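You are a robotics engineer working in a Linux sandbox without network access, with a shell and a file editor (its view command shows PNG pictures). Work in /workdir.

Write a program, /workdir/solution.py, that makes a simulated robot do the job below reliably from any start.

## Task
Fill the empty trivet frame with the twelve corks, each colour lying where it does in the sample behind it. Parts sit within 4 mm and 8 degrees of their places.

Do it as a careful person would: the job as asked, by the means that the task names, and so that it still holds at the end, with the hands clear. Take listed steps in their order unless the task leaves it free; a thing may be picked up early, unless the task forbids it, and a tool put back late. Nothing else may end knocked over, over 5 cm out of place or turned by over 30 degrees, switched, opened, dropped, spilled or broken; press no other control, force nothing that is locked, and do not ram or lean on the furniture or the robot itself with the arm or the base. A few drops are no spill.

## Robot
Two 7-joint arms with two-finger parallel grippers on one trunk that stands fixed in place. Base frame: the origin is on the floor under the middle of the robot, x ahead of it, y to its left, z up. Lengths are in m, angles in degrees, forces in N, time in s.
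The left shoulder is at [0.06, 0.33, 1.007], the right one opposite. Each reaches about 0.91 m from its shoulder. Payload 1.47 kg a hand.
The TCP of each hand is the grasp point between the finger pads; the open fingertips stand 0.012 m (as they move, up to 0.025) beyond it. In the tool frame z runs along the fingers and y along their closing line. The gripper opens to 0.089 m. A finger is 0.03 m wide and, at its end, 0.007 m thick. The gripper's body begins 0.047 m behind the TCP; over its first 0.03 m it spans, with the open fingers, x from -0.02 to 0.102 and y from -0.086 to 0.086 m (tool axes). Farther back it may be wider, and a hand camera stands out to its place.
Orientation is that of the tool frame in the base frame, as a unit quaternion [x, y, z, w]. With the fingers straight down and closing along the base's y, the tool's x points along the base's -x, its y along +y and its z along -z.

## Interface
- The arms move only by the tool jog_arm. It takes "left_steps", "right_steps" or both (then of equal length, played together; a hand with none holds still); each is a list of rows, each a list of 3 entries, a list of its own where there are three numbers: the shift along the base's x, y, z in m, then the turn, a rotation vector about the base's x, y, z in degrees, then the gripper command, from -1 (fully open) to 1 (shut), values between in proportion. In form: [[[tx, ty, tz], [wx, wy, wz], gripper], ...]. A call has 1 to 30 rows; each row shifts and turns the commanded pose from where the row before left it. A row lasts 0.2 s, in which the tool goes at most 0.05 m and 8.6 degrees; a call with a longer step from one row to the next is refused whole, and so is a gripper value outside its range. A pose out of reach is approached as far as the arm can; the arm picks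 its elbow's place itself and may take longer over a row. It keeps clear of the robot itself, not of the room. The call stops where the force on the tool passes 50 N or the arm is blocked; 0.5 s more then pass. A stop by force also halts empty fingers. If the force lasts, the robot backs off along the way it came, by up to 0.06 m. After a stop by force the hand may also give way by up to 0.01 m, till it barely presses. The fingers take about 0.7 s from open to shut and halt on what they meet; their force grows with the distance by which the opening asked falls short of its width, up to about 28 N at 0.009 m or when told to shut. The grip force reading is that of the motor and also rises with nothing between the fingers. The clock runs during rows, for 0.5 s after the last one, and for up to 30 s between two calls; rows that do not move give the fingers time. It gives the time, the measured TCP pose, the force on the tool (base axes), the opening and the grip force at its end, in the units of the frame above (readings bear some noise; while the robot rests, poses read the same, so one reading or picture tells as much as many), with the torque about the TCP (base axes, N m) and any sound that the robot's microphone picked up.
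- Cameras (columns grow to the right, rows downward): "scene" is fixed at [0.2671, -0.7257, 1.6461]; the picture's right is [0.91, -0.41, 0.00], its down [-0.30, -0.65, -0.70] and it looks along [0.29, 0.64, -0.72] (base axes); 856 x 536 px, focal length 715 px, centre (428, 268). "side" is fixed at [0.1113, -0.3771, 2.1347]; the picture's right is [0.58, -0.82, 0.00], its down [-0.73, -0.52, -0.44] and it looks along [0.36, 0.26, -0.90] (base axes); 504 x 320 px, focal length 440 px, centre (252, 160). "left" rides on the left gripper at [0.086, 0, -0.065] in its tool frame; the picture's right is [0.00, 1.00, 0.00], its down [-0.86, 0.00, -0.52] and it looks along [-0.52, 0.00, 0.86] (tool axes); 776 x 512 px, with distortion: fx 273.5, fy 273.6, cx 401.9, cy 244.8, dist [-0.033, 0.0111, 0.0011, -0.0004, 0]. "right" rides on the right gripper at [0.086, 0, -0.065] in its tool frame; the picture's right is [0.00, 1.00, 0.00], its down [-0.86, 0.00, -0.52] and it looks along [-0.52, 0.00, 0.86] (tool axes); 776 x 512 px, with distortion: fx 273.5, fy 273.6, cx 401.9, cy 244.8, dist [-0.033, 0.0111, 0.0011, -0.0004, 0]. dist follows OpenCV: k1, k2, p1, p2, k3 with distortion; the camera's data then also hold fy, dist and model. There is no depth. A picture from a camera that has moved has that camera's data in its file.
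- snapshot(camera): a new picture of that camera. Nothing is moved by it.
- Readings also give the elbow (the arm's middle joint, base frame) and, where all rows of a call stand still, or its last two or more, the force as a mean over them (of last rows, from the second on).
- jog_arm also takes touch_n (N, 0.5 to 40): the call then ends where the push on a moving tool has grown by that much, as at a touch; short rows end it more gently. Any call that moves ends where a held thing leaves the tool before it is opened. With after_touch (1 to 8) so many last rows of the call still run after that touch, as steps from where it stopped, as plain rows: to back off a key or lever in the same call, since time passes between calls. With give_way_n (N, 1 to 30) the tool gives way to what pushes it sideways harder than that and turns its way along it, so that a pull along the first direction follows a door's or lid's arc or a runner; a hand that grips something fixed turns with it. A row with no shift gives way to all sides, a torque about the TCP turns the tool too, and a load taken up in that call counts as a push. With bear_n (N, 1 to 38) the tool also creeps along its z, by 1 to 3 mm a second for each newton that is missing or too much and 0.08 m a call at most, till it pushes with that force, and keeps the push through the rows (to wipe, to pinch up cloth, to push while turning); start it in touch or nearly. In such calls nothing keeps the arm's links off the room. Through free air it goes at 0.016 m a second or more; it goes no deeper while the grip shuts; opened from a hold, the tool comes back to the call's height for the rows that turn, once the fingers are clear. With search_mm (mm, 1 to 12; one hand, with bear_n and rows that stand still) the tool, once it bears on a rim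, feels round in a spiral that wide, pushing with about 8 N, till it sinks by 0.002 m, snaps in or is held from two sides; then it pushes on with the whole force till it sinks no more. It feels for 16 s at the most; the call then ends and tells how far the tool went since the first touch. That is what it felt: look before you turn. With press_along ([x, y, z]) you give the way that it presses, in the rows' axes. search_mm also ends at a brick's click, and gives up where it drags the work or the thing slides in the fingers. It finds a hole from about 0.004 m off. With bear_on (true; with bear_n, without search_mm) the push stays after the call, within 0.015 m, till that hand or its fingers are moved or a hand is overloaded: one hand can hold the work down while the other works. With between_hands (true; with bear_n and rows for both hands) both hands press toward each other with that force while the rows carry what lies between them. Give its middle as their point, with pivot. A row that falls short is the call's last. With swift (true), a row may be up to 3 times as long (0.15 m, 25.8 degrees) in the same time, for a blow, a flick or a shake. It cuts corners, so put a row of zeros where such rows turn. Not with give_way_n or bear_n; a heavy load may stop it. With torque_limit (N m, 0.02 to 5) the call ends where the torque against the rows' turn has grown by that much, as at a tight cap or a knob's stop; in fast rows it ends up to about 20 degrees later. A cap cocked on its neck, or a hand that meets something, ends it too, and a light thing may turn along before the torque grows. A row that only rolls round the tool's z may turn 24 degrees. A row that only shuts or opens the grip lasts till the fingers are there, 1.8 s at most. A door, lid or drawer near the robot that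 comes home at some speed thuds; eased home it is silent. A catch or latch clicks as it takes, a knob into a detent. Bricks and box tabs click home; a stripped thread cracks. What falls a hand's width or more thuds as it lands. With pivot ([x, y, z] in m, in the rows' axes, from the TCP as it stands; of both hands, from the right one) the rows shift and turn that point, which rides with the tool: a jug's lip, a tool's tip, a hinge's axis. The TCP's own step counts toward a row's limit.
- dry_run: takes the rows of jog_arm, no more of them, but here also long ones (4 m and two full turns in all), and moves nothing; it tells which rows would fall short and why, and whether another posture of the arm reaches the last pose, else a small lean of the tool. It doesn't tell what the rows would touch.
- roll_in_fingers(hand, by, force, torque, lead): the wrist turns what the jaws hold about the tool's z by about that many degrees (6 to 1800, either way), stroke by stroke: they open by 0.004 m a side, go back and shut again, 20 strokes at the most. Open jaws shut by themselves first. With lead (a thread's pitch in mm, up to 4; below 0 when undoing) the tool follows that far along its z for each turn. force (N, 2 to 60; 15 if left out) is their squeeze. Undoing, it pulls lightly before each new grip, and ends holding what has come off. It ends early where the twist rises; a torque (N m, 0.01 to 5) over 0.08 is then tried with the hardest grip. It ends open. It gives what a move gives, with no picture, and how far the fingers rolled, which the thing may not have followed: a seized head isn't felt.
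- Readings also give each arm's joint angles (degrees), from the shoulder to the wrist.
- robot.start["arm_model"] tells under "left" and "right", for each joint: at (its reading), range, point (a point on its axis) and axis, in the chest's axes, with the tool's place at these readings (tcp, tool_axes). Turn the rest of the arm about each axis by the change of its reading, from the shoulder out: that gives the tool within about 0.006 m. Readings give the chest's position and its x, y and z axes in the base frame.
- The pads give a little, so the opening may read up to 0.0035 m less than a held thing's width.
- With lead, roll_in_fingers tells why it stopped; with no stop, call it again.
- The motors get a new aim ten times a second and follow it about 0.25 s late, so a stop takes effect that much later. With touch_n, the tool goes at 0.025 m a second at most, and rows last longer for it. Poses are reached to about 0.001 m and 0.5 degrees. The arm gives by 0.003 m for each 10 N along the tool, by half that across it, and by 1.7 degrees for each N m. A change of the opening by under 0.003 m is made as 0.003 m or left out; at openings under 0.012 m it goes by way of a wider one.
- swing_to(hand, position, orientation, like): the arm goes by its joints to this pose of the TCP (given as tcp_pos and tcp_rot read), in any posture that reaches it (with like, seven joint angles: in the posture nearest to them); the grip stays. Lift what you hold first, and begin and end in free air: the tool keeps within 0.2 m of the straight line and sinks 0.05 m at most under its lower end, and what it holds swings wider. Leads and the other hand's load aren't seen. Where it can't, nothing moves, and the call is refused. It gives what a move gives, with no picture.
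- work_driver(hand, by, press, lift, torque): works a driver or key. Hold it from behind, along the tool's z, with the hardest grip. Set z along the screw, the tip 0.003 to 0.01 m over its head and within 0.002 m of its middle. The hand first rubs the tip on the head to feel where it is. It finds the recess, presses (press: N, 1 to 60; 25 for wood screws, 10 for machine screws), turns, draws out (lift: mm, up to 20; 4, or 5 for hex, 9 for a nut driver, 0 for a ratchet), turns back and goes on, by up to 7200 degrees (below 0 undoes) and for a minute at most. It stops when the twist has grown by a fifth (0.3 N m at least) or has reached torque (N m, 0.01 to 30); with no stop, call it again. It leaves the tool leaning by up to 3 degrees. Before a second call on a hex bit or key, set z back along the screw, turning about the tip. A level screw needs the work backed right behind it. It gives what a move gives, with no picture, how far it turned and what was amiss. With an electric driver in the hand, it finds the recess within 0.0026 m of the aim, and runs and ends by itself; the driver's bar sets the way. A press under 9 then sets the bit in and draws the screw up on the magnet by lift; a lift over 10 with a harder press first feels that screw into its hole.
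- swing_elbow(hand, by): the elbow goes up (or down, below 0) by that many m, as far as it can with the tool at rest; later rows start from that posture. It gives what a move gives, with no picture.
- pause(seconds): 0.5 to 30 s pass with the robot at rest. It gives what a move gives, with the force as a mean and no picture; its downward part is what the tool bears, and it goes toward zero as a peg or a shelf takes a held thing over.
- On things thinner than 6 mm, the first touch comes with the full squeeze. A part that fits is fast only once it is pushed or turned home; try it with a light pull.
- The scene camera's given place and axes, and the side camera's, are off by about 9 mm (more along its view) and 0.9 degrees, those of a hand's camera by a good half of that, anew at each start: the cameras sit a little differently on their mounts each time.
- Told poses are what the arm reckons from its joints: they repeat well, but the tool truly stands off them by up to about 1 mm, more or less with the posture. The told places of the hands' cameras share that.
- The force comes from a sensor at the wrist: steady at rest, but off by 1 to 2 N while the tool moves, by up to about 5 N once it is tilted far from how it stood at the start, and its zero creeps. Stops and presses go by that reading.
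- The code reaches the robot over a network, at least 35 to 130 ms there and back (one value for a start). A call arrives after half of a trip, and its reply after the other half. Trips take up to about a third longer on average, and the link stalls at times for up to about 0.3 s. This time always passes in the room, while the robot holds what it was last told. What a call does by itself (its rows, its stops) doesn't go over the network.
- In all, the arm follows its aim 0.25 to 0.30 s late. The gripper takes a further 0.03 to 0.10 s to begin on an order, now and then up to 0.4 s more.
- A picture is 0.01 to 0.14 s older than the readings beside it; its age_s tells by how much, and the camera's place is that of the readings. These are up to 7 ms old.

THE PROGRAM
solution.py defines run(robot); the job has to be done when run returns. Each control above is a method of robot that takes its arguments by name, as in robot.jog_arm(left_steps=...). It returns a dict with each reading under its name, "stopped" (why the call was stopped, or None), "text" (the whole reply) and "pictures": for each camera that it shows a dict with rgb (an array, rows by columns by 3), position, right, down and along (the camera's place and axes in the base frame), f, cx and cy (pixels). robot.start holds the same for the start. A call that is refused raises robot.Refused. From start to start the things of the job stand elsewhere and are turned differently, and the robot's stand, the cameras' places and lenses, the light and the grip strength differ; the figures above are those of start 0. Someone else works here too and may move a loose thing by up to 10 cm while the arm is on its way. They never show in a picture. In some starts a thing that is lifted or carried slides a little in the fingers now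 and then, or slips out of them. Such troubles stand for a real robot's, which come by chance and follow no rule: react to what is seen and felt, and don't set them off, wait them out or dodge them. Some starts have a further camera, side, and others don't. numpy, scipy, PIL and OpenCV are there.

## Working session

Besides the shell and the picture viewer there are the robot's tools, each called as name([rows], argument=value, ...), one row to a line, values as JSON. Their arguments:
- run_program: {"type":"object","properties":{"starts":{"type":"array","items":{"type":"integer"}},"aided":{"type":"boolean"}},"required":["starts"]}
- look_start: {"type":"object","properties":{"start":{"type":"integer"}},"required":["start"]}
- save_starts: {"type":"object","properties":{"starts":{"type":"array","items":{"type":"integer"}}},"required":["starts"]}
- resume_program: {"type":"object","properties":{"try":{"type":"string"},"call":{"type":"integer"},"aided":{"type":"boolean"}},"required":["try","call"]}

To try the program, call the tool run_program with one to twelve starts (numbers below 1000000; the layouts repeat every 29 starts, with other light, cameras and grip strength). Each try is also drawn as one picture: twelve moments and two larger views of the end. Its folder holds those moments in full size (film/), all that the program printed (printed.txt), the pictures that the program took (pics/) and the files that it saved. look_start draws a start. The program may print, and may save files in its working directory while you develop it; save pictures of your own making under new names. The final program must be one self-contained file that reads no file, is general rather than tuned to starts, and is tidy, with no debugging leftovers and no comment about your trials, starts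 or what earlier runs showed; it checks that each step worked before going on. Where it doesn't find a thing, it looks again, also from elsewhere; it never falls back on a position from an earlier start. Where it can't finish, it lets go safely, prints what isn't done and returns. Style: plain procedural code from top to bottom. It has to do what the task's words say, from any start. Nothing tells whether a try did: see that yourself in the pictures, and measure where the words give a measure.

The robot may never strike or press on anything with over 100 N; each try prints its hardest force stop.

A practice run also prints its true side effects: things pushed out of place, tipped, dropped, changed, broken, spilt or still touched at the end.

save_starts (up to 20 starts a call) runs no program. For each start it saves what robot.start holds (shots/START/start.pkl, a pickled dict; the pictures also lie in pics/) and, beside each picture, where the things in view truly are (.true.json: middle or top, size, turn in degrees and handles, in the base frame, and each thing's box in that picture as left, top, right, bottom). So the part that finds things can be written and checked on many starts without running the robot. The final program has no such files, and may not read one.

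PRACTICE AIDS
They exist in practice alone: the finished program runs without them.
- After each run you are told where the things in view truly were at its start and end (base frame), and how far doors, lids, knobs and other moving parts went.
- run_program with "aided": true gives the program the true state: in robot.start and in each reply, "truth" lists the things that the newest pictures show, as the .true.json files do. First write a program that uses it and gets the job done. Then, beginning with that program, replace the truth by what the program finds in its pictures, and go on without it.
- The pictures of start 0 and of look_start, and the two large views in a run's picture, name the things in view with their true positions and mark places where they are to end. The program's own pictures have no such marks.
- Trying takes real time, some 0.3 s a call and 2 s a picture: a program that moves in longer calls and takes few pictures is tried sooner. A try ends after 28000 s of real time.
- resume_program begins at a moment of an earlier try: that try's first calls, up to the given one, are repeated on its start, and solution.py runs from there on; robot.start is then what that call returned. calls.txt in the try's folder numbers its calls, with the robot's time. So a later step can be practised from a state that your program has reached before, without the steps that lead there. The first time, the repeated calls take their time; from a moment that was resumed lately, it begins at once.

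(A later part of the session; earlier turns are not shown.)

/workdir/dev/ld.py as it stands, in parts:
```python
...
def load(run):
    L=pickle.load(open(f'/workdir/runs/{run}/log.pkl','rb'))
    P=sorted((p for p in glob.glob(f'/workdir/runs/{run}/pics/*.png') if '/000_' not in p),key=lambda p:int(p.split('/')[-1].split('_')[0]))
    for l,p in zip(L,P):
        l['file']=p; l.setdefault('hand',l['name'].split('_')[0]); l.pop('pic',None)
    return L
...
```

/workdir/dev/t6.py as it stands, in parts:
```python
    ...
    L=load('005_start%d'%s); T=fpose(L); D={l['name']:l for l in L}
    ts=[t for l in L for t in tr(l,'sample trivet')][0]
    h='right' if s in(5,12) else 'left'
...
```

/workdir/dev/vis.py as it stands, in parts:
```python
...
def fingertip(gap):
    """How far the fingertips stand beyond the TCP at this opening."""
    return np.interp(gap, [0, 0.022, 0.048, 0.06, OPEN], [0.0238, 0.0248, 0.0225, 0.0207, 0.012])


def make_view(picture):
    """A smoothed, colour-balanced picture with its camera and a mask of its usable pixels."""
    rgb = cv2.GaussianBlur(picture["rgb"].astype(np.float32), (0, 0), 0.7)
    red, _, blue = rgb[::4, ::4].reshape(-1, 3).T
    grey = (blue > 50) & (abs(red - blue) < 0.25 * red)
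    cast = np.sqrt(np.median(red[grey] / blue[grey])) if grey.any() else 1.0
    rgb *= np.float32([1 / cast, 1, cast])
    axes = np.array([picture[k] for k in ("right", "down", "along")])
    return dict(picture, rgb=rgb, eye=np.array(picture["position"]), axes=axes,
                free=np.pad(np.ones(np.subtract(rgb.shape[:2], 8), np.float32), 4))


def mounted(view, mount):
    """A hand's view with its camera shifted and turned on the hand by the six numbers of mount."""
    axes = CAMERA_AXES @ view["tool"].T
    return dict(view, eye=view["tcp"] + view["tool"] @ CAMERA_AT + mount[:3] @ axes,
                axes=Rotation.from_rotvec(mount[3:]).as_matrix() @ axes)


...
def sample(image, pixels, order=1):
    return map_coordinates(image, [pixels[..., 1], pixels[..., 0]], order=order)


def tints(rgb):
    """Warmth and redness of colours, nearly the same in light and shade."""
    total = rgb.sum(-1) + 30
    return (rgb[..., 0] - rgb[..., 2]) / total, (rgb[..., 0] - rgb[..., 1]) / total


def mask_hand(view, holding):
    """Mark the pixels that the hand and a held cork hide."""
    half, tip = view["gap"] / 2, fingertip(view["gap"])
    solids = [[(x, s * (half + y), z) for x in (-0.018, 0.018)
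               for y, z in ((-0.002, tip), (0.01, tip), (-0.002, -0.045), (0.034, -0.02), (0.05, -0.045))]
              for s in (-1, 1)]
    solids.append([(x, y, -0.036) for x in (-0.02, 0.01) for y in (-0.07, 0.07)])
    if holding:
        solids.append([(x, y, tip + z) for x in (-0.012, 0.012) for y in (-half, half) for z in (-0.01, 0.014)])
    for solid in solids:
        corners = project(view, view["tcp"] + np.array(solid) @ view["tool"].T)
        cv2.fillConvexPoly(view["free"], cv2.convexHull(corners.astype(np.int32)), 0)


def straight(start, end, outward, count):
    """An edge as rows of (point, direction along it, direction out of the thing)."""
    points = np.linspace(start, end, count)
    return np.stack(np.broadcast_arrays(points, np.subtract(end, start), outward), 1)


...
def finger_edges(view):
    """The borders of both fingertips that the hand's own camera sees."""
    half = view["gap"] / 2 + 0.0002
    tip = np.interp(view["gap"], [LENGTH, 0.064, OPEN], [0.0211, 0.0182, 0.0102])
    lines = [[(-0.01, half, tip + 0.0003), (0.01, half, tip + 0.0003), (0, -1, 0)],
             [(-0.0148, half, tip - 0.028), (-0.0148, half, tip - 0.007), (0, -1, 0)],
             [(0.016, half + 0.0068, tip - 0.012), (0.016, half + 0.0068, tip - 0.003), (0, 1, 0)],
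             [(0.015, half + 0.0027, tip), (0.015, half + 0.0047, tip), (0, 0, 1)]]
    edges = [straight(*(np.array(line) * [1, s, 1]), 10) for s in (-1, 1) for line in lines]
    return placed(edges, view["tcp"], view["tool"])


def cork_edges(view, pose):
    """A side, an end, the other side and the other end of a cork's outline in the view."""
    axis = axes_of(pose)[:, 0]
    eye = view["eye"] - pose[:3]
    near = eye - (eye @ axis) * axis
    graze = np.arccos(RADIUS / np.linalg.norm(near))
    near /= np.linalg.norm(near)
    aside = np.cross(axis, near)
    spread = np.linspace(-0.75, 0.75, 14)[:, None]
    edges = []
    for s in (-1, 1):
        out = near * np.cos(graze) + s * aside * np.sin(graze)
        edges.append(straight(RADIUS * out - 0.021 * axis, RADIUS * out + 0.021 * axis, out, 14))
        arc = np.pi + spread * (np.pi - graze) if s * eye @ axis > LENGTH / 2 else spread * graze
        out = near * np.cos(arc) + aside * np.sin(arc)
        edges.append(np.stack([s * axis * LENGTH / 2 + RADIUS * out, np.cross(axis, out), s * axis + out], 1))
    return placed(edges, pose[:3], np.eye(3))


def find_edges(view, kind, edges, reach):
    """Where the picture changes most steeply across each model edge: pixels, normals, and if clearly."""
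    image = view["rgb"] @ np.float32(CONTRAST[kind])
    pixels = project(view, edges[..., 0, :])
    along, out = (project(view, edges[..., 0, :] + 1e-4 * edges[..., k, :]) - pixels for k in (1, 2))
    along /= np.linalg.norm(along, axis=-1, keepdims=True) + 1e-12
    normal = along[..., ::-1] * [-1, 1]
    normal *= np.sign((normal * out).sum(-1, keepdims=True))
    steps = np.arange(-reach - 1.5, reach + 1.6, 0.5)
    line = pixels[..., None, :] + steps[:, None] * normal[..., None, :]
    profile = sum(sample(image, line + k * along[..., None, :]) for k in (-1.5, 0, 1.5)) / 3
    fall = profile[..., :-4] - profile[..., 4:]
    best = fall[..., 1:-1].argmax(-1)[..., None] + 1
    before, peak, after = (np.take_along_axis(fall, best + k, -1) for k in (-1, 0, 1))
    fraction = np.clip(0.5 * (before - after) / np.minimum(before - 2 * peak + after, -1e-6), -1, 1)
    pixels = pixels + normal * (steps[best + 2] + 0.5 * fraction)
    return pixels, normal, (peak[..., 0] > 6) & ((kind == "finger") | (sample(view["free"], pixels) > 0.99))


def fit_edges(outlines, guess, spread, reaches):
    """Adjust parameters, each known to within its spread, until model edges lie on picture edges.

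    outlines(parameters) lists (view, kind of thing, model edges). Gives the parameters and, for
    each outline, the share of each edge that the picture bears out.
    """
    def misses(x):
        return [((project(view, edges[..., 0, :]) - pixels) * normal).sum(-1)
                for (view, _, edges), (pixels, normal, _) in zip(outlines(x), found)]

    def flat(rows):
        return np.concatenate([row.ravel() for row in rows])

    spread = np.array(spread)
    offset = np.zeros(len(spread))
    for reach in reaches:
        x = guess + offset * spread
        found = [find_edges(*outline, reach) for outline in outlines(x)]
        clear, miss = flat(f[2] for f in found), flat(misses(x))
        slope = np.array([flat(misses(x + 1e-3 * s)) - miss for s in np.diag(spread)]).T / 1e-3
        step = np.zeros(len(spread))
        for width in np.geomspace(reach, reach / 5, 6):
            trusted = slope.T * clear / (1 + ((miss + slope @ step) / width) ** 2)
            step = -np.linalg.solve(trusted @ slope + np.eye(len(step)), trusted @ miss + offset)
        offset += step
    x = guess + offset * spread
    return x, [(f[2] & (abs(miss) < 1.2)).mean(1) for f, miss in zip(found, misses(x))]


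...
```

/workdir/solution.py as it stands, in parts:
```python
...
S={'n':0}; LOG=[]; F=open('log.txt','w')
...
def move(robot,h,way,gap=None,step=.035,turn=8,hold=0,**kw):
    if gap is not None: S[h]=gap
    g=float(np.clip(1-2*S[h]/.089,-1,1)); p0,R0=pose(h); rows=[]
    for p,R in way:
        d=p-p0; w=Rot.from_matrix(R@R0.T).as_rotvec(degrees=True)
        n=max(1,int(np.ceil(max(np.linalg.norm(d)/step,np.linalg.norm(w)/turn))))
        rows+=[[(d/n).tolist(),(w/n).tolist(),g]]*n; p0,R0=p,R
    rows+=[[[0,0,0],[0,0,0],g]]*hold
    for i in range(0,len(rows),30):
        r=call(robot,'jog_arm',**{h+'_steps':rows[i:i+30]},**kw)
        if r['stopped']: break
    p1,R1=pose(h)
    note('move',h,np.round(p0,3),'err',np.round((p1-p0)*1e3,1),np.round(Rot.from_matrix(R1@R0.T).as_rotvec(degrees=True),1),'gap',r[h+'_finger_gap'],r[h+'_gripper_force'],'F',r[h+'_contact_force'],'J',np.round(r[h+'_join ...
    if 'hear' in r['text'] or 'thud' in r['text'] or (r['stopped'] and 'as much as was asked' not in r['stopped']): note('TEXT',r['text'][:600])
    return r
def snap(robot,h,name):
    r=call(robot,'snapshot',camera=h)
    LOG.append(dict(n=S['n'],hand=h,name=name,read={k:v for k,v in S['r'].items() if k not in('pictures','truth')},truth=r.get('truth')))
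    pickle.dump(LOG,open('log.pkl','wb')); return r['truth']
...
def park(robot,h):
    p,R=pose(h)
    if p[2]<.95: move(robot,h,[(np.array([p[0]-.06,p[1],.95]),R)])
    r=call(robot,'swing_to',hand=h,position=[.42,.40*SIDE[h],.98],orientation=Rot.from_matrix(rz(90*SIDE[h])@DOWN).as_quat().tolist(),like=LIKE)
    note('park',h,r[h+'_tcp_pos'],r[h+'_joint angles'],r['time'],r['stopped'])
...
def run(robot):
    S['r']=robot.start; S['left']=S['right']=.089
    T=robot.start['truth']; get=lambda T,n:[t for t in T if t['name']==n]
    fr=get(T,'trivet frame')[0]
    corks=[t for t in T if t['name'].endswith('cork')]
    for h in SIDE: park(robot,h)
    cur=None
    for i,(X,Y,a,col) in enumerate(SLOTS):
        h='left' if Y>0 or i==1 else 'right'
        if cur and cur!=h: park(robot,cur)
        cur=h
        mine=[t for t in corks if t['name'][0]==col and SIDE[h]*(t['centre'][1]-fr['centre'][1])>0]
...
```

```bash
cd /workdir; python - <<'E'
import re,glob,numpy as np
for r in sorted(glob.glob('runs/00[67]_*')):
    J=np.array([[int(x) for x in re.search(r' J \[(.*?)\]',l).group(1).split()] for l in open(r+'/log.txt') if ' move ' in l])
    print(r[5:],J.min(0),J.max(0))
E
grep -E "move" runs/007_start17/log.txt | sed -n '4,12p' | cut -c1-170
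python - <<'E'
import pickle
st=pickle.load(open('/workdir/shots/0/start.pkl','rb'))
print([j['range'] for j in st['arm_model']['left']['joints']] if 'joints' in st['arm_model']['left'] else st['arm_model']['left'])
E
```

```text
006_start0 [ -7  20 -17  41  -8  21 -93] [ 51  64  14 110   5  75  42]
007_start1 [ -11   14  -18   42  -12   16 -100] [ 53  65  18 122   1  75  47]
007_start14 [ -5  23 -18  42 -10  31 -90] [43 66 15 98  6 71 32]
007_start15 [ -9  13 -20  41 -13  20 -98] [ 43  64  18 125   1  77  45]
007_start17 [ -9  -8  -8  82 -37  12 -93] [ 50  42  22 150   1  66  70]
007_start2 [ -4  11 -25  43 -10  23 -92] [ 52  63  14 117   5  76  36]
007_start3 [ -5  10 -19  52 -14  18 -85] [ 55  58  13 128  -1  73  52]
007_start5 [ -13   21  -19   42   -9   19 -100] [ 56  67  18 115   6  68  44]
007_start8 [ -4  19 -16  42  -9  28 -88] [ 42  68  17 103   5  77  33]
7 move right [ 0.43  -0.314  0.844] err [0.5 0.5 0.2] [ 0.   0.2 -0.4] gap 0.048 20.9 F [0.3, -0.2, 0.1] J [ -4  -7   6 147   1  40 -83] t 11.6  
9 move right [ 0.568 -0.092  0.845] err [-0.1 -1.6 -1.2] [-0.4 -0.   0. ] gap 0.048 20.9 F [0.4, 0.2, 0.0] J [ 22  17   4 123 -24  23  45] t 14.5  
11 move right [ 0.568 -0.092  0.821] err [0.1 0.9 0.4] [ 0.1  0.1 -0. ] gap 0.048 21.0 F [-0.2, 0.2, 0.2] J [ 23  20   3 123 -26  20  46] t 16.4  
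12 move right [ 0.568 -0.092  0.809] err [-0.2 -0.4  0.3] [0.1 0.1 0.1] gap 0.048 20.7 F [0.2, 0.1, 0.0] J [ 23  22   2 123 -27  18  48] t 19.0  
13 move right [ 0.568 -0.092  0.809] err [ 0.  -0.1 -0.1] [0. 0. 0.] gap 0.054 0.1 F [0.0, 0.1, 0.1] J [ 23  22   2 123 -27  18  48] t 20.4  
14 move right [ 0.568 -0.092  0.85 ] err [ 0.2 -0.2 -0.6] [0.1 0.1 0.1] gap 0.054 0.0 F [0.1, -0.1, -0.2] J [ 21  17   5 123 -23  24  43] t 21.8  
16 move right [ 0.508 -0.092  0.95 ] err [-0.3  0.3  0.8] [0. 0. 0.] gap 0.054 0.0 F [0.2, 0.1, 0.1] J [ 22  -3   8 129 -15  37  39] t 23.4  
18 move left [0.524 0.246 0.836] err [ 0.3 -0.9  0.5] [ 0.2  0.2 -0.4] gap 0.064 0.0 F [0.0, 0.0, 0.2] J [  0  12  10 126  -3  42 -76] t 29.6  
20 move left [0.524 0.246 0.8  ] err [0.4 0.6 0.5] [-0.3 -0.   0.3] gap 0.064 0.0 F [0.1, 0.2, -0.1] J [  0  16  10 128  -4  37 -75] t 31.9  
{'at': [39.08, -14.07, -14.15, 125.36, -3.71, 68.38, -153.31], 'range': [[-175.0, 175.0], [-116.0, 118.0], [-175.0, 175.0], [-3.0, 181.0], [-175.0, 175.0], [-95.0, 178.0], [-175.0, 175.0]], 'point': [[0.06, 0.33, 0.0], [0.06, 0.33, 0.0], [0.0047, 0.3749, 0.2842], [0.0511, 0.3537, 0.2966], [0.3633, 0.2024, 0.242], [0.3633, 0.2024, 0.242], [0.4311, 0.1683, 0.145]], 'axis': [[0.0, 0.0, -1.0], [0.6304, 0.7763, 0.0], [0.1887, -0.1532, -0.97], [0.4272, 0.9022, -0.0594], [-0.8303, 0.4174, 0.3692], [0.4494, 0.8933, 0.0007], [0.0003, -0.001, 1.0]], 'slides': [False, False, False, False, False, False, False], 'tcp': [0.4311, 0.1684, -0.0048], 'tool_axes': [[-1.0, 0.0003, 0.0003], [0.0003, 1.0, 0.001], [-0.0003, 0.001, -1.0]]}
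```

```bash
cd /workdir; cat > dev/main.py <<'E'
"""Fill the trivet frame with twelve corks in the colour pattern of the sample behind it.

Each hand takes corks by their flat ends, so that its fingers stay above the frame's dividers.
A pose of a thing is (x, y, z, yaw, pitch), in metres and degrees; a cork lies along its x axis.
"""
from collections import Counter

import cv2
import numpy as np
from scipy.ndimage import map_coordinates
from scipy.optimize import linear_sum_assignment
from scipy.spatial.transform import Rotation

# The robot; places on the hand are in the tool frame.
SIDE = {"left": 1, "right": -1}
UP = np.array([0.0, 0.0, 1.0])
DOWN = np.diag([-1.0, 1.0, -1.0])
OPEN = 0.089
CAMERA_AT = np.array([0.086, 0.0, -0.065])
CAMERA_AXES = np.array([[0, 1, 0], [-0.8563, 0, -0.5165], [-0.5165, 0, 0.8563]])
CAMERA_NOSE = np.array([[0.102, -0.035, -0.047], [0.102, 0.035, -0.047]])
REST_JOINTS = [-15, -15, 0, 130, 0, 65, -105]

# The things. The frame's origin is the middle of its rim's top, with x away from the robot.
TABLE = 0.76
RADIUS, LENGTH = 0.011, 0.048
RIM_HEIGHT = 0.022
RIM_OUTER, RIM_INNER = np.array([0.0648, 0.0907]), np.array([0.0506, 0.07665])
WOOD_DEPTH, SLOT_DEPTH = 0.01065, 0.01015
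SAMPLE_TILT, SAMPLE_RISE = 52.0, 0.053

# Slots as (x, y, yaw), in an order that leaves room for the fingers at the corks' ends.
SLOTS = [(0.039, 0.0, 90), (0.013, 0.0, 90),
         (0.026, 0.039, 0), (0.026, 0.065, 0), (-0.013, 0.052, 90), (-0.039, 0.052, 90),
         (0.026, -0.039, 0), (0.026, -0.065, 0), (-0.013, -0.052, 90), (-0.039, -0.052, 90),
         (-0.026, -0.013, 0), (-0.026, 0.013, 0)]

# Mixes of red, green and blue in which each kind of thing outshines its background.
CONTRAST = {"pale": [1, 0, -1], "dark": [-0.2, -0.2, -0.2], "wine": [1, -1, 0],
            "wood": [1, 0, -1], "finger": [-0.15, -0.15, -0.15]}

readings = {}
gaps = {}
mounts = {}
world = {}
import pickle, time  #DBG
LOG, LOGF, TRUTH = [], open("log.txt", "w"), {}  #DBG
np.set_printoptions(precision=4, suppress=True, linewidth=250)  #DBG
def note(*a): print("%6.1f" % readings.get("time", 0), *a, file=LOGF, flush=True)  #DBG
def true(name, near): return min(([*t["centre"], t["yaw"] + 90, t.get("tilt")] for t in TRUTH.get("t") or [] if t["name"].endswith(name)), key=lambda t: np.linalg.norm(t[:3] - near[:3]), default=None)  #DBG


class Setback(Exception):
    """A step did not go as planned."""


# ---------------------------------------------------------------- geometry

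def turn(axis, degrees):
    return Rotation.from_euler(axis, degrees, degrees=True).as_matrix()


def axes_of(pose):
    return Rotation.from_euler("ZY", [pose[3], -pose[4]], degrees=True).as_matrix()


def slot_pose(frame, slot):
    """Pose of a cork that is seated in this slot of the frame or of the sample."""
    x, y, yaw = SLOTS[slot]
    pitch = frame[4] if yaw == 0 else 0
    return np.r_[frame[:3] + axes_of(frame) @ [x, y, 0], frame[3] + yaw, pitch]


def rectangle(half, count):
    """Points along the outline of a level rectangle around the origin."""
    corners = np.array([[1, 1, 0], [-1, 1, 0], [-1, -1, 0], [1, -1, 0]]) * [*half, 0]
    return np.linspace(corners, np.roll(corners, 1, 0), count, endpoint=False).reshape(-1, 3)


def over_frame(points, margin=0.0):
    local = (points - world["frame"][:3]) @ axes_of(world["frame"])
    return (abs(local[..., :2]) < RIM_OUTER + margin).all(-1)


def fingertip(gap):
    """How far the fingertips stand beyond the TCP at this opening."""
    return np.interp(gap, [0, 0.022, 0.048, 0.06, OPEN], [0.0238, 0.0248, 0.0225, 0.0207, 0.012])


def headroom(position, tool, openings, corks):
    """How far the fingertips at these openings stay above the table, the frame and these corks."""
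    tips = [(x, s * (gap / 2 + y), fingertip(gap) - 0.002 * (abs(x) > 0.013))
            for x in (-0.015, -0.012, -0.006, 0, 0.006, 0.012, 0.015)
            for y in (0.001, 0.004, 0.007) for s in (-1, 1) for gap in openings]
    tips = position + np.array(tips) @ tool.T
    ground = world["frame"][2] - RIM_HEIGHT * ~over_frame(tips, 0.001)
    for cork in corks:
        along, across, _ = ((tips - cork[:3]) @ turn("z", cork[3])).T
        top = cork[2] + along * np.tan(np.radians(cork[4])) + np.sqrt(np.maximum(RADIUS**2 - across**2, 0))
        ground = np.where((abs(along) < LENGTH / 2) & (abs(across) < RADIUS), np.maximum(ground, top), ground)
    return (tips[:, 2] - ground).min()


def within_reach(hand, position, tool):
    """Whether the wrist stays within the arm's length of the shoulder."""
    wrist = position - 0.247 * tool[:, 2] - [0.06, 0.33 * SIDE[hand], 1.007]
    along = wrist @ tool[:, 2]
    return np.hypot(along, np.linalg.norm(wrist - along * tool[:, 2]) - 0.076) < 0.64


def clears_sample(position, tool):
    if "sample" not in world:
        return True
    nose = (position + CAMERA_NOSE @ tool.T - world["sample"][:3]) @ axes_of(world["sample"])
    return ((abs(nose[:, 1]) > 0.13) | (nose[:, 2] > 0.035)).all()


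def plan_hand(hand, pose, point, lean=0):
    """Put a point of the hand at the pose, with the fingers closing along the pose's x axis.

    The hand leans about that axis (raising its camera) and, less gladly, tilts it, as far as
    reach and the sample ask. Gives the TCP's position, the tool's axes and a cost, or None.
    """
    side = SIDE[hand]
    if side * pose[1] < -0.28:
        return None
    heading = side * ((side * (pose[3] + 90) - 45) % 180 + 45)
    pitch = -pose[4] * np.sign(np.sin(np.radians(heading - pose[3])))
    level = turn("z", heading) @ DOWN
    for cost, more, tilt in sorted((more + 4 * abs(tilt), more, tilt)
                                   for more in range(0, 38 - lean, 2) for tilt in range(-20, 21)):
        tool = level @ Rotation.from_euler("XY", [tilt + pitch, lean + more], degrees=True).as_matrix()
        position = pose[:3] - tool @ point
        if (within_reach(hand, position, tool) and within_reach(hand, position + 0.035 * UP, tool)
                and clears_sample(position, tool)):
            return position, tool, cost
    return None


# ---------------------------------------------------------------- pictures

def make_view(picture):
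    """A smoothed, colour-balanced picture with its camera and a mask of its usable pixels."""
    rgb = cv2.GaussianBlur(picture["rgb"].astype(np.float32), (0, 0), 0.7)
    red, _, blue = rgb[::4, ::4].reshape(-1, 3).T
    grey = (blue > 50) & (abs(red - blue) < 0.25 * red)
    cast = np.sqrt(np.median(red[grey] / blue[grey])) if grey.any() else 1.0
    rgb *= np.float32([1 / cast, 1, cast])
    axes = np.array([picture[k] for k in ("right", "down", "along")])
    return dict(picture, rgb=rgb, eye=np.array(picture["position"]), axes=axes,
                free=np.pad(np.ones(np.subtract(rgb.shape[:2], 8), np.float32), 4))


def mounted(view, mount):
    """A hand's view with its camera shifted and turned on the hand by the six numbers of mount."""
    axes = CAMERA_AXES @ view["tool"].T
    return dict(view, eye=view["tcp"] + view["tool"] @ CAMERA_AT + mount[:3] @ axes,
                axes=Rotation.from_rotvec(mount[3:]).as_matrix() @ axes)


def project(view, points):
    x, y, depth = np.moveaxis((points - view["eye"]) @ view["axes"].T, -1, 0)
    x, y = x / np.maximum(depth, 1e-3), y / np.maximum(depth, 1e-3)
    k1, k2, p1, p2, k3 = view.get("dist", [0] * 5)
    r = x * x + y * y
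    gain = 1 + r * (k1 + r * (k2 + r * k3))
    u = (x * gain + 2 * p1 * x * y + p2 * (r + 2 * x * x)) * view["f"] + view["cx"]
    v = (y * gain + 2 * p2 * x * y + p1 * (r + 2 * y * y)) * view.get("fy", view["f"]) + view["cy"]
    return np.stack([u, v], -1)


def lookup(image, pixels, order=1):
    return map_coordinates(image, [pixels[..., 1], pixels[..., 0]], order=order)


def mask_hand(view, holding):
    """Mark the pixels that the hand and a held cork hide."""
    half, tip = view["gap"] / 2, fingertip(view["gap"])
    solids = [[(x, s * (half + y), z) for x in (-0.018, 0.018)
               for y, z in ((-0.002, tip), (0.01, tip), (-0.002, -0.045), (0.026, -0.02), (0.04, -0.045))]
              for s in (-1, 1)]
    solids.append([(x, y, -0.036) for x in (-0.02, 0.01) for y in (-0.07, 0.07)])
    if holding:
        solids.append([(x, y, tip + z) for x in (-0.011, 0.011) for y in (-half, half) for z in (-0.008, 0.012)])
    for solid in solids:
        corners = project(view, view["tcp"] + np.array(solid) @ view["tool"].T)
        cv2.fillConvexPoly(view["free"], cv2.convexHull(corners.astype(np.int32)), 0)


def tints(rgb):
    """Warmth and redness of colours, nearly the same in light and shade."""
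    total = rgb.sum(-1) + 30
    return (rgb[..., 0] - rgb[..., 2]) / total, (rgb[..., 0] - rgb[..., 1]) / total


def median_colour(view, points):
    """The median colour at these points, or None where most of them are hidden."""
    pixels = project(view, points)
    free = lookup(view["free"], pixels) > 0.99
    if free.mean() < 0.4:
        return None
    return np.median([lookup(view["rgb"][..., k], pixels[free]) for k in range(3)], axis=1)


def cork_colour(view, pose, backdrop):
    """Name of the colour at a cork's pose, its brightness judged against that at the backdrop points."""
    axis, _, top = axes_of(pose).T
    facing = top + (view["eye"] - pose[:3]) / np.linalg.norm(view["eye"] - pose[:3])
    aside = np.cross(axis, facing) / np.linalg.norm(np.cross(axis, facing))
    along, around = np.meshgrid(np.linspace(-0.016, 0.016, 9), np.linspace(-0.5, 0.5, 5))
    out = np.cos(around)[..., None] * np.cross(aside, axis) + np.sin(around)[..., None] * aside
    colour = median_colour(view, pose[:3] + along[..., None] * axis + RADIUS * out)
    reference = median_colour(view, backdrop)
    if colour is None or reference is None:
        return "hidden"
    warmth, redness = tints(colour)
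    STAT.append((round(float(warmth), 3), round(float(redness), 3), round(float(colour.sum() / reference.sum()), 2)))  #DBG
    if warmth < 0.04:
        return "none"
    if redness > 0.14:
        return "wine"
    return "pale" if colour.sum() > 0.72 * reference.sum() else "dark"
STAT = []  #DBG


def slot_colours(view, frame):
    rim = frame[:3] + rectangle(RIM_OUTER - 0.005, 12) @ axes_of(frame).T
    return [cork_colour(view, slot_pose(frame, slot), rim) for slot in range(len(SLOTS))]


# ---------------------------------------------------------------- fitting outlines

def straight(start, end, outward, count):
    """An edge as rows of (point, direction along it, direction out of the thing)."""
    points = np.linspace(start, end, count)
    return np.stack(np.broadcast_arrays(points, np.subtract(end, start), outward), 1)


def placed(edges, position, axes):
    edges = np.array(edges) @ axes.T
    edges[..., 0, :] += position
    return edges


def rim_edges(view, pose):
    """Outer, then inner borders of the frame's wood in the view; of each, the long ones first."""
    axes = axes_of(pose)
    eye = (view["eye"] - pose[:3]) @ axes
    edges = []
    for half, depth, facing in ((RIM_OUTER, WOOD_DEPTH, 1), (RIM_INNER, SLOT_DEPTH, -1)):
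        for k, s in ((0, 1), (0, -1), (1, 1), (1, -1)):
            middle, along = np.eye(3)[k] * s * half[k], np.eye(3)[1 - k] * (half[1 - k] - 0.004)
            outward = np.eye(3)[k] * s * facing
            if (eye - middle) @ outward > 0:
                middle, outward = middle - depth * UP, -UP
            edges.append(straight(middle - along, middle + along, outward, 36))
    return placed(edges, pose[:3], axes)


def finger_edges(view):
    """The borders of both fingertips that the hand's own camera sees."""
    half = view["gap"] / 2 + 0.0002
    tip = np.interp(view["gap"], [LENGTH, 0.064, OPEN], [0.0211, 0.0182, 0.0102])
    lines = [[(-0.01, half, tip + 0.0003), (0.01, half, tip + 0.0003), (0, -1, 0)],
             [(-0.0148, half, tip - 0.028), (-0.0148, half, tip - 0.007), (0, -1, 0)],
             [(0.016, half + 0.0068, tip - 0.012), (0.016, half + 0.0068, tip - 0.003), (0, 1, 0)],
             [(0.015, half + 0.0027, tip), (0.015, half + 0.0047, tip), (0, 0, 1)]]
    edges = [straight(*(np.array(line) * [1, s, 1]), 10) for s in (-1, 1) for line in lines]
    return placed(edges, view["tcp"], view["tool"])


def cork_edges(view, pose):
    """A side, an end, the other side and the other end of a cork's outline in the view."""
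    axis = axes_of(pose)[:, 0]
    eye = view["eye"] - pose[:3]
    near = eye - (eye @ axis) * axis
    graze = np.arccos(RADIUS / np.linalg.norm(near))
    near /= np.linalg.norm(near)
    aside = np.cross(axis, near)
    spread = np.linspace(-0.75, 0.75, 14)[:, None]
    edges = []
    for s in (-1, 1):
        out = near * np.cos(graze) + s * aside * np.sin(graze)
        edges.append(straight(RADIUS * out - 0.021 * axis, RADIUS * out + 0.021 * axis, out, 14))
        arc = np.pi + spread * (np.pi - graze) if s * eye @ axis > LENGTH / 2 else spread * graze
        out = near * np.cos(arc) + aside * np.sin(arc)
        edges.append(np.stack([s * axis * LENGTH / 2 + RADIUS * out, np.cross(axis, out), s * axis + out], 1))
    return placed(edges, pose[:3], np.eye(3))


def find_edges(view, kind, edges, reach):
    """Where the picture changes most steeply across each model edge: pixels, normals, and if clearly."""
    image = view["rgb"] @ np.float32(CONTRAST[kind])
    pixels = project(view, edges[..., 0, :])
    along, out = (project(view, edges[..., 0, :] + 1e-4 * edges[..., k, :]) - pixels for k in (1, 2))
    along /= np.linalg.norm(along, axis=-1, keepdims=True) + 1e-12
    normal = along[..., ::-1] * [-1, 1]
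    normal *= np.sign((normal * out).sum(-1, keepdims=True))
    steps = np.arange(-reach - 1.5, reach + 1.6, 0.5)
    line = pixels[..., None, :] + steps[:, None] * normal[..., None, :]
    profile = sum(lookup(image, line + k * along[..., None, :]) for k in (-1.5, 0, 1.5)) / 3
    fall = profile[..., :-4] - profile[..., 4:]
    best = fall[..., 1:-1].argmax(-1)[..., None] + 1
    before, peak, after = (np.take_along_axis(fall, best + k, -1) for k in (-1, 0, 1))
    fraction = np.clip(0.5 * (before - after) / np.minimum(before - 2 * peak + after, -1e-6), -1, 1)
    pixels = pixels + normal * (steps[best + 2] + 0.5 * fraction)
    return pixels, normal, (peak[..., 0] > 6) & ((kind == "finger") | (lookup(view["free"], pixels) > 0.99))


def fit_edges(outlines, guess, spread, reaches):
    """Adjust parameters, each known to within its spread, until model edges lie on picture edges.

    outlines(parameters) lists (view, kind of thing, model edges). Gives the parameters and, for
    each outline, the share of each edge that the picture bears out.
    """
    def misses(x):
        return [((project(view, edges[..., 0, :]) - pixels) * normal).sum(-1)
                for (view, _, edges), (pixels, normal, _) in zip(outlines(x), found)]

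    def flat(rows):
        return np.concatenate([row.ravel() for row in rows])

    spread = np.array(spread)
    offset = np.zeros(len(spread))
    for reach in reaches:
        x = guess + offset * spread
        found = [find_edges(*outline, reach) for outline in outlines(x)]
        clear, miss = flat(f[2] for f in found), flat(misses(x))
        slope = np.array([flat(misses(x + 1e-3 * s)) - miss for s in np.diag(spread)]).T / 1e-3
        step = np.zeros(len(spread))
        for width in np.geomspace(reach, reach / 5, 6):
            trusted = slope.T * clear / (1 + ((miss + slope @ step) / width) ** 2)
            step = -np.linalg.solve(trusted @ slope + np.eye(len(step)), trusted @ miss + offset)
        offset += step
    x = guess + offset * spread
    return x, [(f[2] & (abs(miss) < 1.2)).mean(1) for f, miss in zip(found, misses(x))]


def rim_is_borne_out(shares):
    """Whether both long sides of the frame and at least one short side were seen in their places."""
    return min(shares[0], shares[1], max(shares[2], shares[3])) > 0.3


# ---------------------------------------------------------------- finding things

def scan(view, score, points, guess, reach, step, turns):
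    """Score the pixels of a template's points at level shifts and turns of the guess."""
    steps = np.arange(-reach, reach + step / 2, step)
    poses = guess + np.stack(np.meshgrid(turns, steps, steps, indexing="ij"), -1) @ np.eye(5)[[3, 0, 1]]
    scores = [score(project(view, level[:, :, None, :3] + points @ axes_of(level[0, 0]).T)) for level in poses]
    return poses.reshape(-1, 5), np.ravel(scores)


def best_pose(view, score, points, guess, reach):
    for reach, step, turns in ((reach, 0.006, np.arange(-40, 41, 5)), (0.008, 0.001, np.arange(-5, 6))):
        poses, scores = scan(view, score, points, guess, reach, step, turns)
        guess = poses[scores.argmax()]
    return guess, scores.max()


def search_frame(view, guess, reach):
    """Rough pose of the frame, a ring of wood with none around it, or None."""
    warmth, redness = tints(view["rgb"])
    wood = ((warmth > 0.07) & (redness < 0.15)) * view["free"]
    points = np.concatenate([rectangle(RIM_OUTER + grown, 6) for grown in (-0.01, -0.004, 0.005, 0.012)])
    weights = np.repeat([1, -1], len(points) // 2) * 2 / len(points)
    pose, score = best_pose(view, lambda pixels: lookup(wood, pixels, 0) @ weights, points, guess, reach)
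    note("search_frame", pose, round(score, 2))  #DBG
    return pose if score > 0.5 else None


def measure_frame(view):
    """Bring the frame's pose up to date from a hand's view; says whether that view bears it out."""
    guess = world["frame"]
    for _ in range(2):
        pose, (shares,) = fit_edges(lambda x: [(view, "wood", rim_edges(view, x))],
                                    guess, [0.01, 0.01, 0.0003, 3, 0], (10, 6, 3, 3))
        note("frame", pose, np.round(shares, 2), "true", true("trivet frame", pose))  #DBG
        if rim_is_borne_out(shares):
            world["frame"] = np.r_[pose[:2], world["frame"][2], pose[3:]]
            return True
        guess = search_frame(view, world["frame"], 0.14)
        if guess is None:
            break
    return False


def search_sample(view):
    """Pose of the sample: where each slot is of one colour, and unlike the others. None if unclear."""
    warmth, redness = tints(view["rgb"])
    features = np.log(view["rgb"].sum(-1) + 30), 5 * redness
    corky = (warmth > 0.04) * view["free"]
    patch = np.array([(x, y, 0.009) for x in (-0.018, 0, 0.018) for y in (-0.006, 0.006)])
    points = np.concatenate([patch @ turn("z", yaw).T + [x, y, 0] for x, y, yaw in SLOTS])

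    def score(pixels):
        total = 2 * (lookup(corky, pixels, 0).mean(-1) - 1)
        for feature in features:
            values = lookup(feature, pixels, 0).reshape(*pixels.shape[:2], len(SLOTS), -1)
            means = values.mean(-1, keepdims=True)
            total += abs(means - means.mean(-2, keepdims=True)).mean((-2, -1)) - abs(values - means).mean((-2, -1))
        return total

    guess = world["frame"] * [1, 1, 1, 0, 0] + [0.15, 0, SAMPLE_RISE, 0, SAMPLE_TILT]
    pose, quality = best_pose(view, score, points, guess, 0.18)
    note("sample", pose, round(quality, 2), "true", true("sample trivet", pose))  #DBG
    return pose if quality > 0.25 else None


def find_corks(view, around, reach):
    """The corks that lie on a tray or on the table within reach of a point, as (colour, pose)."""
    corky = (tints(view["rgb"])[0] > 0.045) * view["free"]
    inside, outside = np.r_[rectangle([0.02, 0.008], 4), rectangle([0.01, 0.002], 2)], rectangle([0.032, 0.019], 6)
    weights = np.repeat([1, -1], len(inside)) / len(inside)
    level = world["frame"][2] - RIM_HEIGHT + RADIUS + 0.003
    poses, scores = scan(view, lambda pixels: lookup(corky, pixels, 0) @ weights, np.r_[inside, outside],
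                         np.r_[around[:2], level, 0, 0], reach, 0.004, np.arange(-90, 90, 15))
    scores[over_frame(poses[:, :3])] = 0
    corks = []
    while scores.max() > 0.45:
        guess = poses[scores.argmax()]
        sc = scores.max()  #DBG
        scores[np.linalg.norm(poses[:, :2] - guess[:2], axis=1) < 0.019] = 0
        colour = cork_colour(view, guess, guess[:3] + 1.2 * outside @ axes_of(guess).T)
        if colour not in CONTRAST:
            continue
        pose, (shares,) = fit_edges(lambda x: [(view, colour, cork_edges(view, x))],
                                    guess, [0.01, 0.01, 0.004, 10, 0], (10, 6, 3, 3))
        note("  cork?", colour, STAT[-1], pose, round(sc, 2), np.round(shares, 2), "true", true("cork", pose))  #DBG
        is_new = all(np.linalg.norm(pose[:2] - other[:2]) > 0.018 for _, other in corks)
        if is_new and min(shares[1], shares[3]) > 0.4 and shares.mean() > 0.55 and abs(pose[2] - level) < 0.012:
            corks.append((colour, pose))
    return corks


# ---------------------------------------------------------------- moving

def hand_pose(hand):
    return np.array(readings[f"{hand}_tcp_pos"]), Rotation.from_quat(readings[f"{hand}_tcp_rot"]).as_matrix()


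def holds(hand, width):
    return gaps[hand] == 0 and abs(readings[f"{hand}_finger_gap"] - width) < 0.0035


def jog(robot, hand, way, step, gap=None, **limits):
    """Go through these (position, axes) in straight lines; gives the reason of a stop, or None."""
    gaps[hand] = gaps[hand] if gap is None else gap
    grip = 1 - 2 * gaps[hand] / OPEN
    rows = []
    for (start, before), (end, after) in zip([hand_pose(hand)] + way, way):
        twist = Rotation.from_matrix(after @ before.T).as_rotvec(degrees=True)
        count = int(max(np.linalg.norm(end - start) / step, np.linalg.norm(twist) / 8)) + 1
        rows += [[((end - start) / count).tolist(), (twist / count).tolist(), grip]] * count
    for first in range(0, len(rows), 30):
        readings.update(robot.jog_arm(**{f"{hand}_steps": rows[first:first + 30]}, **limits))
        if readings["stopped"]:
            break
    note("   jog", hand, np.round(end, 3), "err", np.round((hand_pose(hand)[0] - end) * 1e3, 1), "gap", readings[hand + "_finger_gap"], "F", readings[hand + "_contact_force"], "J", np.round(readings[hand + "_joint angles"]).astype(int), (readings["stopped"] or "").replace("the force on the tool changed by as much as was asked", "TOUCH")[:150], readings.get("sound") or "")  #DBG
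    return readings["stopped"]


def move(robot, hand, way, step=0.035, gap=None):
    """A move through free air, which has to arrive."""
    stopped = jog(robot, hand, way, step, gap)
    if stopped or np.linalg.norm(hand_pose(hand)[0] - way[-1][0]) > 0.006:
        raise Setback(f"the {hand} hand did not get where it was going ({stopped or 'fell short'})")


def feel(robot, hand, position, tool, step=0.002):
    """Go slowly to a pose, stopping at a light touch; gives the distance that was left."""
    jog(robot, hand, [(position, tool)], step, touch_n=2.5)
    return np.linalg.norm(hand_pose(hand)[0] - position)


def set_gap(robot, hand, gap):
    gaps[hand] = gap
    readings.update(robot.jog_arm(**{f"{hand}_steps": [[[0, 0, 0], [0, 0, 0], 1 - 2 * gap / OPEN]]}))
    note("   gap", gap, readings[hand + "_finger_gap"], readings[hand + "_gripper_force"], readings["stopped"] or "")  #DBG


def rest(robot, hand):
    """Take a hand away from the work and give its arm a posture with room in every joint."""
    position, tool = hand_pose(hand)
    if position[2] < TABLE + 0.18:
        jog(robot, hand, [(np.r_[position[:2], TABLE + 0.11], tool),
                          (np.r_[position[0] - 0.08, position[1], TABLE + 0.2], tool)], 0.035)
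    position, tool = np.array([0.4, 0.48 * SIDE[hand], TABLE + 0.24]), turn("z", 90 * SIDE[hand]) @ DOWN
    try:
        readings.update(robot.swing_to(hand=hand, position=position.tolist(), like=REST_JOINTS,
                                       orientation=Rotation.from_matrix(tool).as_quat().tolist()))
    except robot.Refused:
        note("SWING REFUSED")  #DBG
        jog(robot, hand, [(position, tool)], 0.035)
    note("rest", hand, readings[hand + "_joint angles"], readings["stopped"])  #DBG
    if world.get("busy") == hand:
        del world["busy"]


def travel(robot, hand, position, tool, gap=None):
    """Go to a pose above the things on the table, with the other hand out of the way."""
    if world.get("busy", hand) != hand:
        rest(robot, world["busy"])
    world["busy"] = hand
    here, axes = hand_pose(hand)
    height = TABLE + 0.085
    way = [(np.r_[here[:2], height], axes)] if here[2] < height - 0.005 else []
    way += [(np.r_[position[:2], height], tool)] if position[2] < height - 0.005 else []
    move(robot, hand, way + [(position, tool)] * 2, gap=gap)


def look(robot, hand):
    tcp, tool = hand_pose(hand)
    reply = robot.snapshot(camera=hand)
    TRUTH["t"] = reply.get("truth")  #DBG
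    LOG.append(dict(name=str(len(LOG)), hand=hand, read={k: v for k, v in readings.items() if k not in ("pictures", "truth", "arm_model")}, truth=reply.get("truth"), mount=mounts[hand], world=pickle.loads(pickle.dumps(world)), holding=holds(hand, LENGTH)))  #DBG
    pickle.dump(LOG, open("log.pkl", "wb")); note("look", len(LOG) - 1)  #DBG
    view = dict(make_view(reply["pictures"][hand]), tcp=tcp, tool=tool, gap=readings[f"{hand}_finger_gap"])
    view = mounted(view, mounts[hand])
    mask_hand(view, holds(hand, LENGTH))
    return view


def look_from(robot, hand, eye, yaw, lean=28, gap=OPEN):
    """A view with the hand's camera at this place and the fingers closing along this yaw."""
    plan = plan_hand(hand, np.r_[eye, yaw, 0], CAMERA_AT, lean)
    if plan is None:
        raise Setback(f"the {hand} camera cannot get to {np.round(eye, 2)}")
    travel(robot, hand, *plan[:2], gap)
    return look(robot, hand)


def nearer_hand(point):
    return "left" if point[1] > 0 else "right"


# ---------------------------------------------------------------- surveying

def locate_frame(robot):
    """Find the frame roughly: with the fixed camera, or else with the hands'."""
    guess = np.array([0.63, 0, TABLE + RIM_HEIGHT, 0, 0])
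    frame = search_frame(make_view(robot.snapshot(camera="scene")["pictures"]["scene"]), guess, 0.25)
    for y in (0.0, 0.15, -0.15):
        if frame is None:
            view = look_from(robot, nearer_hand([0, y]), [0.55, y, TABLE + 0.34], 0)
            frame = search_frame(view, guess + [0, y, 0, 0, 0], 0.25)
    if frame is None:
        raise Setback("the frame was not found")
    world["frame"] = frame


def calibrate(robot, hand):
    """Work out how the hand's camera sits from views of the frame and of the fingertips."""
    views = [look_from(robot, hand, world["frame"][:3] + [-0.02, 0, 0.24], 0)]
    frame = search_frame(views[0], world["frame"], 0.14)
    if frame is None:
        raise Setback("the frame is not where it was")
    views.append(look_from(robot, hand, frame[:3] + [-0.02, 0, 0.16], 0, lean=6, gap=LENGTH))
    views.append(look_from(robot, hand, frame[:3] + [-0.02, 0, 0.18], 90, lean=12, gap=LENGTH))

    def outlines(x, count, fingers):
        seen = [mounted(view, x[:6]) for view in views[:count]]
        return ([(view, "wood", rim_edges(view, x[6:])) for view in seen]
                + [(view, "finger", finger_edges(view)) for view in seen if fingers])

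    spread = [0.004, 0.004, 0.007, 0.01, 0.01, 0.01, 0.02, 0.02, 0.002, 5, 0]
    x = np.r_[mounts[hand], frame]
    for count in (1, 2, 3):
        x, _ = fit_edges(lambda x: outlines(x, count, False), x, spread, (20, 14, 8, 4))
    x, shares = fit_edges(lambda x: outlines(x, 3, True), x, spread, (10, 6, 4, 3, 3))
    note("calibrated", hand, x[:3] * 1e3, np.degrees(x[3:6]), x[6:], [np.round(s[:4], 2) for s in shares[:3]], np.mean(shares[3:], 1), "true", true("trivet frame", x[6:]))  #DBG
    if not all(map(rim_is_borne_out, shares[:3])) or np.mean(shares[3:]) < 0.4:
        raise Setback(f"the {hand} camera's views of the frame do not agree")
    mounts[hand], world["frame"] = x[:6], x[6:]


def read_sample(robot):
    """Read the sample's colours; two views have to agree."""
    patterns = []
    for shift in ((0.08, 0, 0.27), (0.04, 0, 0.25), (0.07, 0.08, 0.3), (0.07, -0.08, 0.3), (0, 0, 0.3)):
        centre = np.r_[world["frame"][0], world.get("sample", world["frame"])[1], world["frame"][2]]
        view = look_from(robot, world["busy"], centre + shift, 90)
        pose = search_sample(view)
        if pose is None:
            continue
        world["sample"] = pose
        pattern = slot_colours(view, pose)
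        note("pattern", pattern, STAT[-12:])  #DBG
        if pattern in patterns and set(pattern) <= set(CONTRAST):
            world["pattern"] = pattern
            return
        patterns.append(pattern)
    raise Setback("the sample could not be read")


def missing_colours():
    """Colours of the empty slots for which no loose cork is known."""
    wanted = Counter(colour for slot, colour in enumerate(world["pattern"]) if slot not in world["filled"])
    return wanted - Counter(colour for colour, _ in world["loose"])


def survey(robot):
    """Look for loose corks on both sides of the frame, then farther round it until all are found."""
    world["loose"] = []
    side = SIDE[world.get("busy", "left")]
    for x, y in ((-0.05, 0.23), (-0.05, -0.23), (-0.1, 0), (0.03, 0.2), (0.03, -0.2), (-0.1, 0.38), (-0.1, -0.38)):
        if not missing_colours():
            break
        eye = world["frame"][:3] + [x, side * y, 0.24]
        hand = nearer_hand([0, side * y or eye[1]])
        for colour, pose in find_corks(look_from(robot, hand, eye, 0), eye, 0.2):
            if all(np.linalg.norm(pose[:2] - other[:2]) > 0.018 for _, other in world["loose"]):
                world["loose"].append((colour, pose))
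    note("survey", len(world["loose"]), "missing", dict(missing_colours()))  #DBG


def inspect(robot):
    """Check from above what lies in the slots, and forget the filled ones that two views doubt."""
    hand = world.get("busy") or nearer_hand(world["frame"])
    doubted = set(world["filled"])
    for yaw in (0, 90):
        view = look_from(robot, hand, world["frame"][:3] + [-0.01, 0, 0.24], yaw)
        if not measure_frame(view):
            raise Setback("the frame is not where it was")
        colours = slot_colours(view, world["frame"])
        note("inspect", colours, STAT[-12:])  #DBG
        doubted = {slot for slot in doubted if colours[slot] != world["pattern"][slot]}
        if not doubted:
            break
    world["filled"] -= doubted


# ---------------------------------------------------------------- handling corks

def seated_corks():
    return [slot_pose(world["frame"], slot) for slot in world["filled"]]


def grip_point():
    """Where the middle of a cork sits in a hand that holds it by its ends."""
    return np.array([0, 0, fingertip(LENGTH) + 0.001])


def next_job():
    """Share the loose corks out among the empty slots; gives the first slot's (hand, cork, slot)."""
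    empty = [slot for slot in range(len(SLOTS)) if slot not in world["filled"]]

    def effort(hand, pose):
        plan = plan_hand(hand, pose, grip_point())
        return plan[2] - 30 * SIDE[hand] * (pose[1] - world["frame"][1]) if plan else 1e4

    costs = np.array([np.add.outer([effort(hand, slot_pose(world["frame"], slot)) for slot in empty],
                                   [effort(hand, pose) for _, pose in world["loose"]]) for hand in SIDE])
    for k, (colour, _) in enumerate(world["loose"]):
        costs[:, [world["pattern"][slot] != colour for slot in empty], k] = 1e5
    for row, k in zip(*linear_sum_assignment(costs.min(0))):
        if costs[:, row, k].min() < 1e3:
            return list(SIDE)[costs[:, row, k].argmin()], k, empty[row]
    raise Setback("no cork for the empty slots is in sight and in reach")


def pick(robot, hand, index):
    """Take a loose cork by its ends after a close look; gives its middle in the tool frame."""
    colour, cork = world["loose"].pop(index)
    opening = LENGTH + 0.018
    position, tool, _ = plan_hand(hand, cork, grip_point())
    travel(robot, hand, position + 0.035 * UP, tool, opening)
    seen = [pose for name, pose in find_corks(look(robot, hand), cork, 0.012) if name == colour]
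    plan = plan_hand(hand, seen[0], grip_point()) if seen else None
    if plan is None:
        raise Setback(f"a {colour} cork is not where it was")
    cork, (position, tool, _) = seen[0], plan
    move(robot, hand, [(position + 0.028 * UP, tool)], 0.01)
    if feel(robot, hand, position, tool, 0.005) > 0.004:
        raise Setback(f"the fingers met something on their way to a {colour} cork")
    position, tool = hand_pose(hand)
    world["source"] = position, tool
    set_gap(robot, hand, 0)
    if not holds(hand, LENGTH):
        raise Setback(f"the fingers missed a {colour} cork")
    move(robot, hand, [(position + 0.045 * UP, tool)], 0.015)
    return (cork[:3] - position) @ tool * [1, 0, 1]


def plan_at_slot(hand, slot, point):
    plan = plan_hand(hand, slot_pose(world["frame"], slot), point)
    if plan is None:
        raise Setback("a slot is out of reach")
    return plan[:2]


def place(robot, hand, slot, held):
    """Measure the frame from beside it, lower the held cork into its slot and let go."""
    _, tool = plan_at_slot(hand, slot, held)
    beside = [-0.08, SLOTS[slot][1], 0.06] if SLOTS[slot][2] else [SLOTS[slot][0], 0.105 * SIDE[hand], 0.06]
    travel(robot, hand, world["frame"][:3] + axes_of(world["frame"]) @ beside - tool @ held, tool)
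    if not measure_frame(look(robot, hand)):
        raise Setback("the frame is not where it was")
    position, tool = plan_at_slot(hand, slot, held)
    # The way in runs square to the cork's axis, so that a tilted cork slides past the slot's ends.
    out = UP - tool[2, 1] * tool[:, 1]
    out /= out[2]
    travel(robot, hand, position + 0.04 * out, tool)
    move(robot, hand, [(position + 0.017 * out, tool)], 0.005)
    if not holds(hand, LENGTH):
        raise Setback("a cork slipped out of the fingers")
    release = LENGTH + 0.006
    short = max(0, 0.001 - headroom(position, tool, (LENGTH, release), seated_corks()))
    jog(robot, hand, [(position + 0.0155 * out, tool), (position + short * out, tool)], 0.0015, touch_n=2.5)
    note("LOWERED", slot, "to", round((hand_pose(hand)[0] - position)[2] * 1e3, 1), "planned", round(short * 1e3, 1), "lean/tilt", np.round(np.degrees(np.arcsin(tool[2, :2]))), "held", held * 1e3, "axial", round((hand_pose(hand)[0] - position) @ tool[:, 1] * 1e3, 1))  #DBG
    set_gap(robot, hand, release)
    move(robot, hand, [(position + 0.03 * out, tool)], 0.01)


def seat(robot, hand, slot):
    """Feel the height of the cork in a slot; if an end rests on an edge, nudge it in."""
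    cork = slot_pose(world["frame"], slot)
    _, tool = plan_at_slot(hand, slot, grip_point())
    axis = axes_of(cork)[:, 0]
    # The lowest place of the shut fingertips does the work.
    toe = np.array([-0.012 * np.clip(tool[2, 0] / 0.2, -1, 1), -0.007 * np.clip(tool[2, 1] / 0.1, -1, 1), fingertip(0)])
    top = cork[:3] + RADIUS * UP - tool @ toe
    for _ in range(3):
        move(robot, hand, [(top + 0.02 * UP, tool)] * 3, 0.01, gap=0)
        feel(robot, hand, top - 0.005 * UP, tool)
        height = hand_pose(hand)[0][2] - top[2]
        note("PROBE", slot, round(height * 1e3, 1))  #DBG
        move(robot, hand, [(top + 0.02 * UP, tool)], 0.01)
        if height < -0.0035:
            raise Setback("a cork is not in its slot")
        if height < 0.0025:
            return
        for end in (axis, -axis):
            face = top + 0.003 * UP + (0.007 + (tool @ (toe * [0, 1, 0])) @ end) * end
            move(robot, hand, [(face + 0.031 * end + 0.017 * UP, tool)], 0.01)
            if feel(robot, hand, face + 0.031 * end, tool, 0.003) < 0.004:
                feel(robot, hand, face + 0.0195 * end, tool)
            move(robot, hand, [(hand_pose(hand)[0] + 0.002 * end, tool), (face + 0.025 * end + 0.017 * UP, tool)], 0.01)
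    raise Setback("a cork does not go into its slot")


def let_go(robot, hand):
    """Lay a cork that the hand still holds back where it came from, and take the hand away."""
    if gaps[hand] == 0 and readings[f"{hand}_finger_gap"] > 0.015:
        position, tool = world["source"]
        here, axes = hand_pose(hand)
        height = TABLE + 0.1
        jog(robot, hand, [(np.r_[here[:2], height], axes), (np.r_[position[:2], height], tool)], 0.025)
        feel(robot, hand, position - 0.005 * UP, tool, 0.005)
        set_gap(robot, hand, min(OPEN, readings[f"{hand}_finger_gap"] + 0.012))
    rest(robot, hand)


# ---------------------------------------------------------------- the job

def work(robot):
    """Do what is left of the job, from a fresh look at everything."""
    if "calibrated" not in world or "pattern" not in world or world.pop("lost", False):
        locate_frame(robot)
    for hand in SIDE:
        if hand not in world.setdefault("calibrated", set()):
            calibrate(robot, hand)
            world["calibrated"].add(hand)
    if "pattern" not in world:
        read_sample(robot)
    else:
        inspect(robot)
    survey(robot)
    while len(world["filled"]) < len(SLOTS):
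        hand, cork, slot = next_job()
        note("JOB", hand, slot, world["loose"][cork])  #DBG
        held = pick(robot, hand, cork)
        place(robot, hand, slot, held)
        seat(robot, hand, slot)
        world["filled"].add(slot)
    inspect(robot)
    if len(world["filled"]) < len(SLOTS):
        raise Setback("not every slot shows the right colour")


def run(robot):
    readings.update(robot.start)
    world.update(filled=set(), loose=[])
    for hand in SIDE:
        gaps[hand], mounts[hand] = OPEN, np.zeros(6)
        rest(robot, hand)
    for _ in range(4):
        try:
            work(robot)
            trouble = None
        except (Setback, robot.Refused) as setback:
            trouble = str(setback)
            note("SETBACK", trouble)  #DBG
        if "busy" in world:
            let_go(robot, world["busy"])
        if trouble is None:
            print("All twelve corks are seated as in the sample.")
            return
    print(f"Not done: {len(SLOTS) - len(world['filled'])} slots are not filled, because {trouble}.")
E
cat > dev/build.py <<'E'
import sys
s=open('/workdir/dev/main.py').read()
if 'final' in sys.argv: s=''.join(l for l in s.splitlines(True) if '#DBG' not in l)
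open('/workdir/solution.py','w').write(s); compile(s,'s','exec'); print(len(s.splitlines()),'lines')
E
python dev/build.py; cd /tmp && python - <<'E'
import sys; sys.path.insert(0,'/workdir'); import solution as S, numpy as np
S.world.update(frame=np.array([.7,0,.782,0,0]))
for h in S.SIDE:
  for yaw in (0,180,90,-90):
    p=np.array([.5,0,.8,yaw,15]); q,R,c=S.plan_hand(h,p,np.array([0,0,.02])); print(h,yaw,R[:,1]@S.axes_of(p)[:,0],R[:,0])
E
```

```text
799 lines
left 0 -0.8660254037844385 [-0. -1.  0.]
left 180 0.8660254037844385 [-0. -1.  0.]
left 90 -0.8660254037844384 [ 1. -0.  0.]
left -90 0.8660254037844384 [ 1. -0.  0.]
right 0 0.8660254037844385 [-0.  1.  0.]
right 180 -0.8660254037844385 [-0.  1.  0.]
right 90 -0.8660254037844384 [1. 0. 0.]
right -90 0.8660254037844384 [1. 0. 0.]
```

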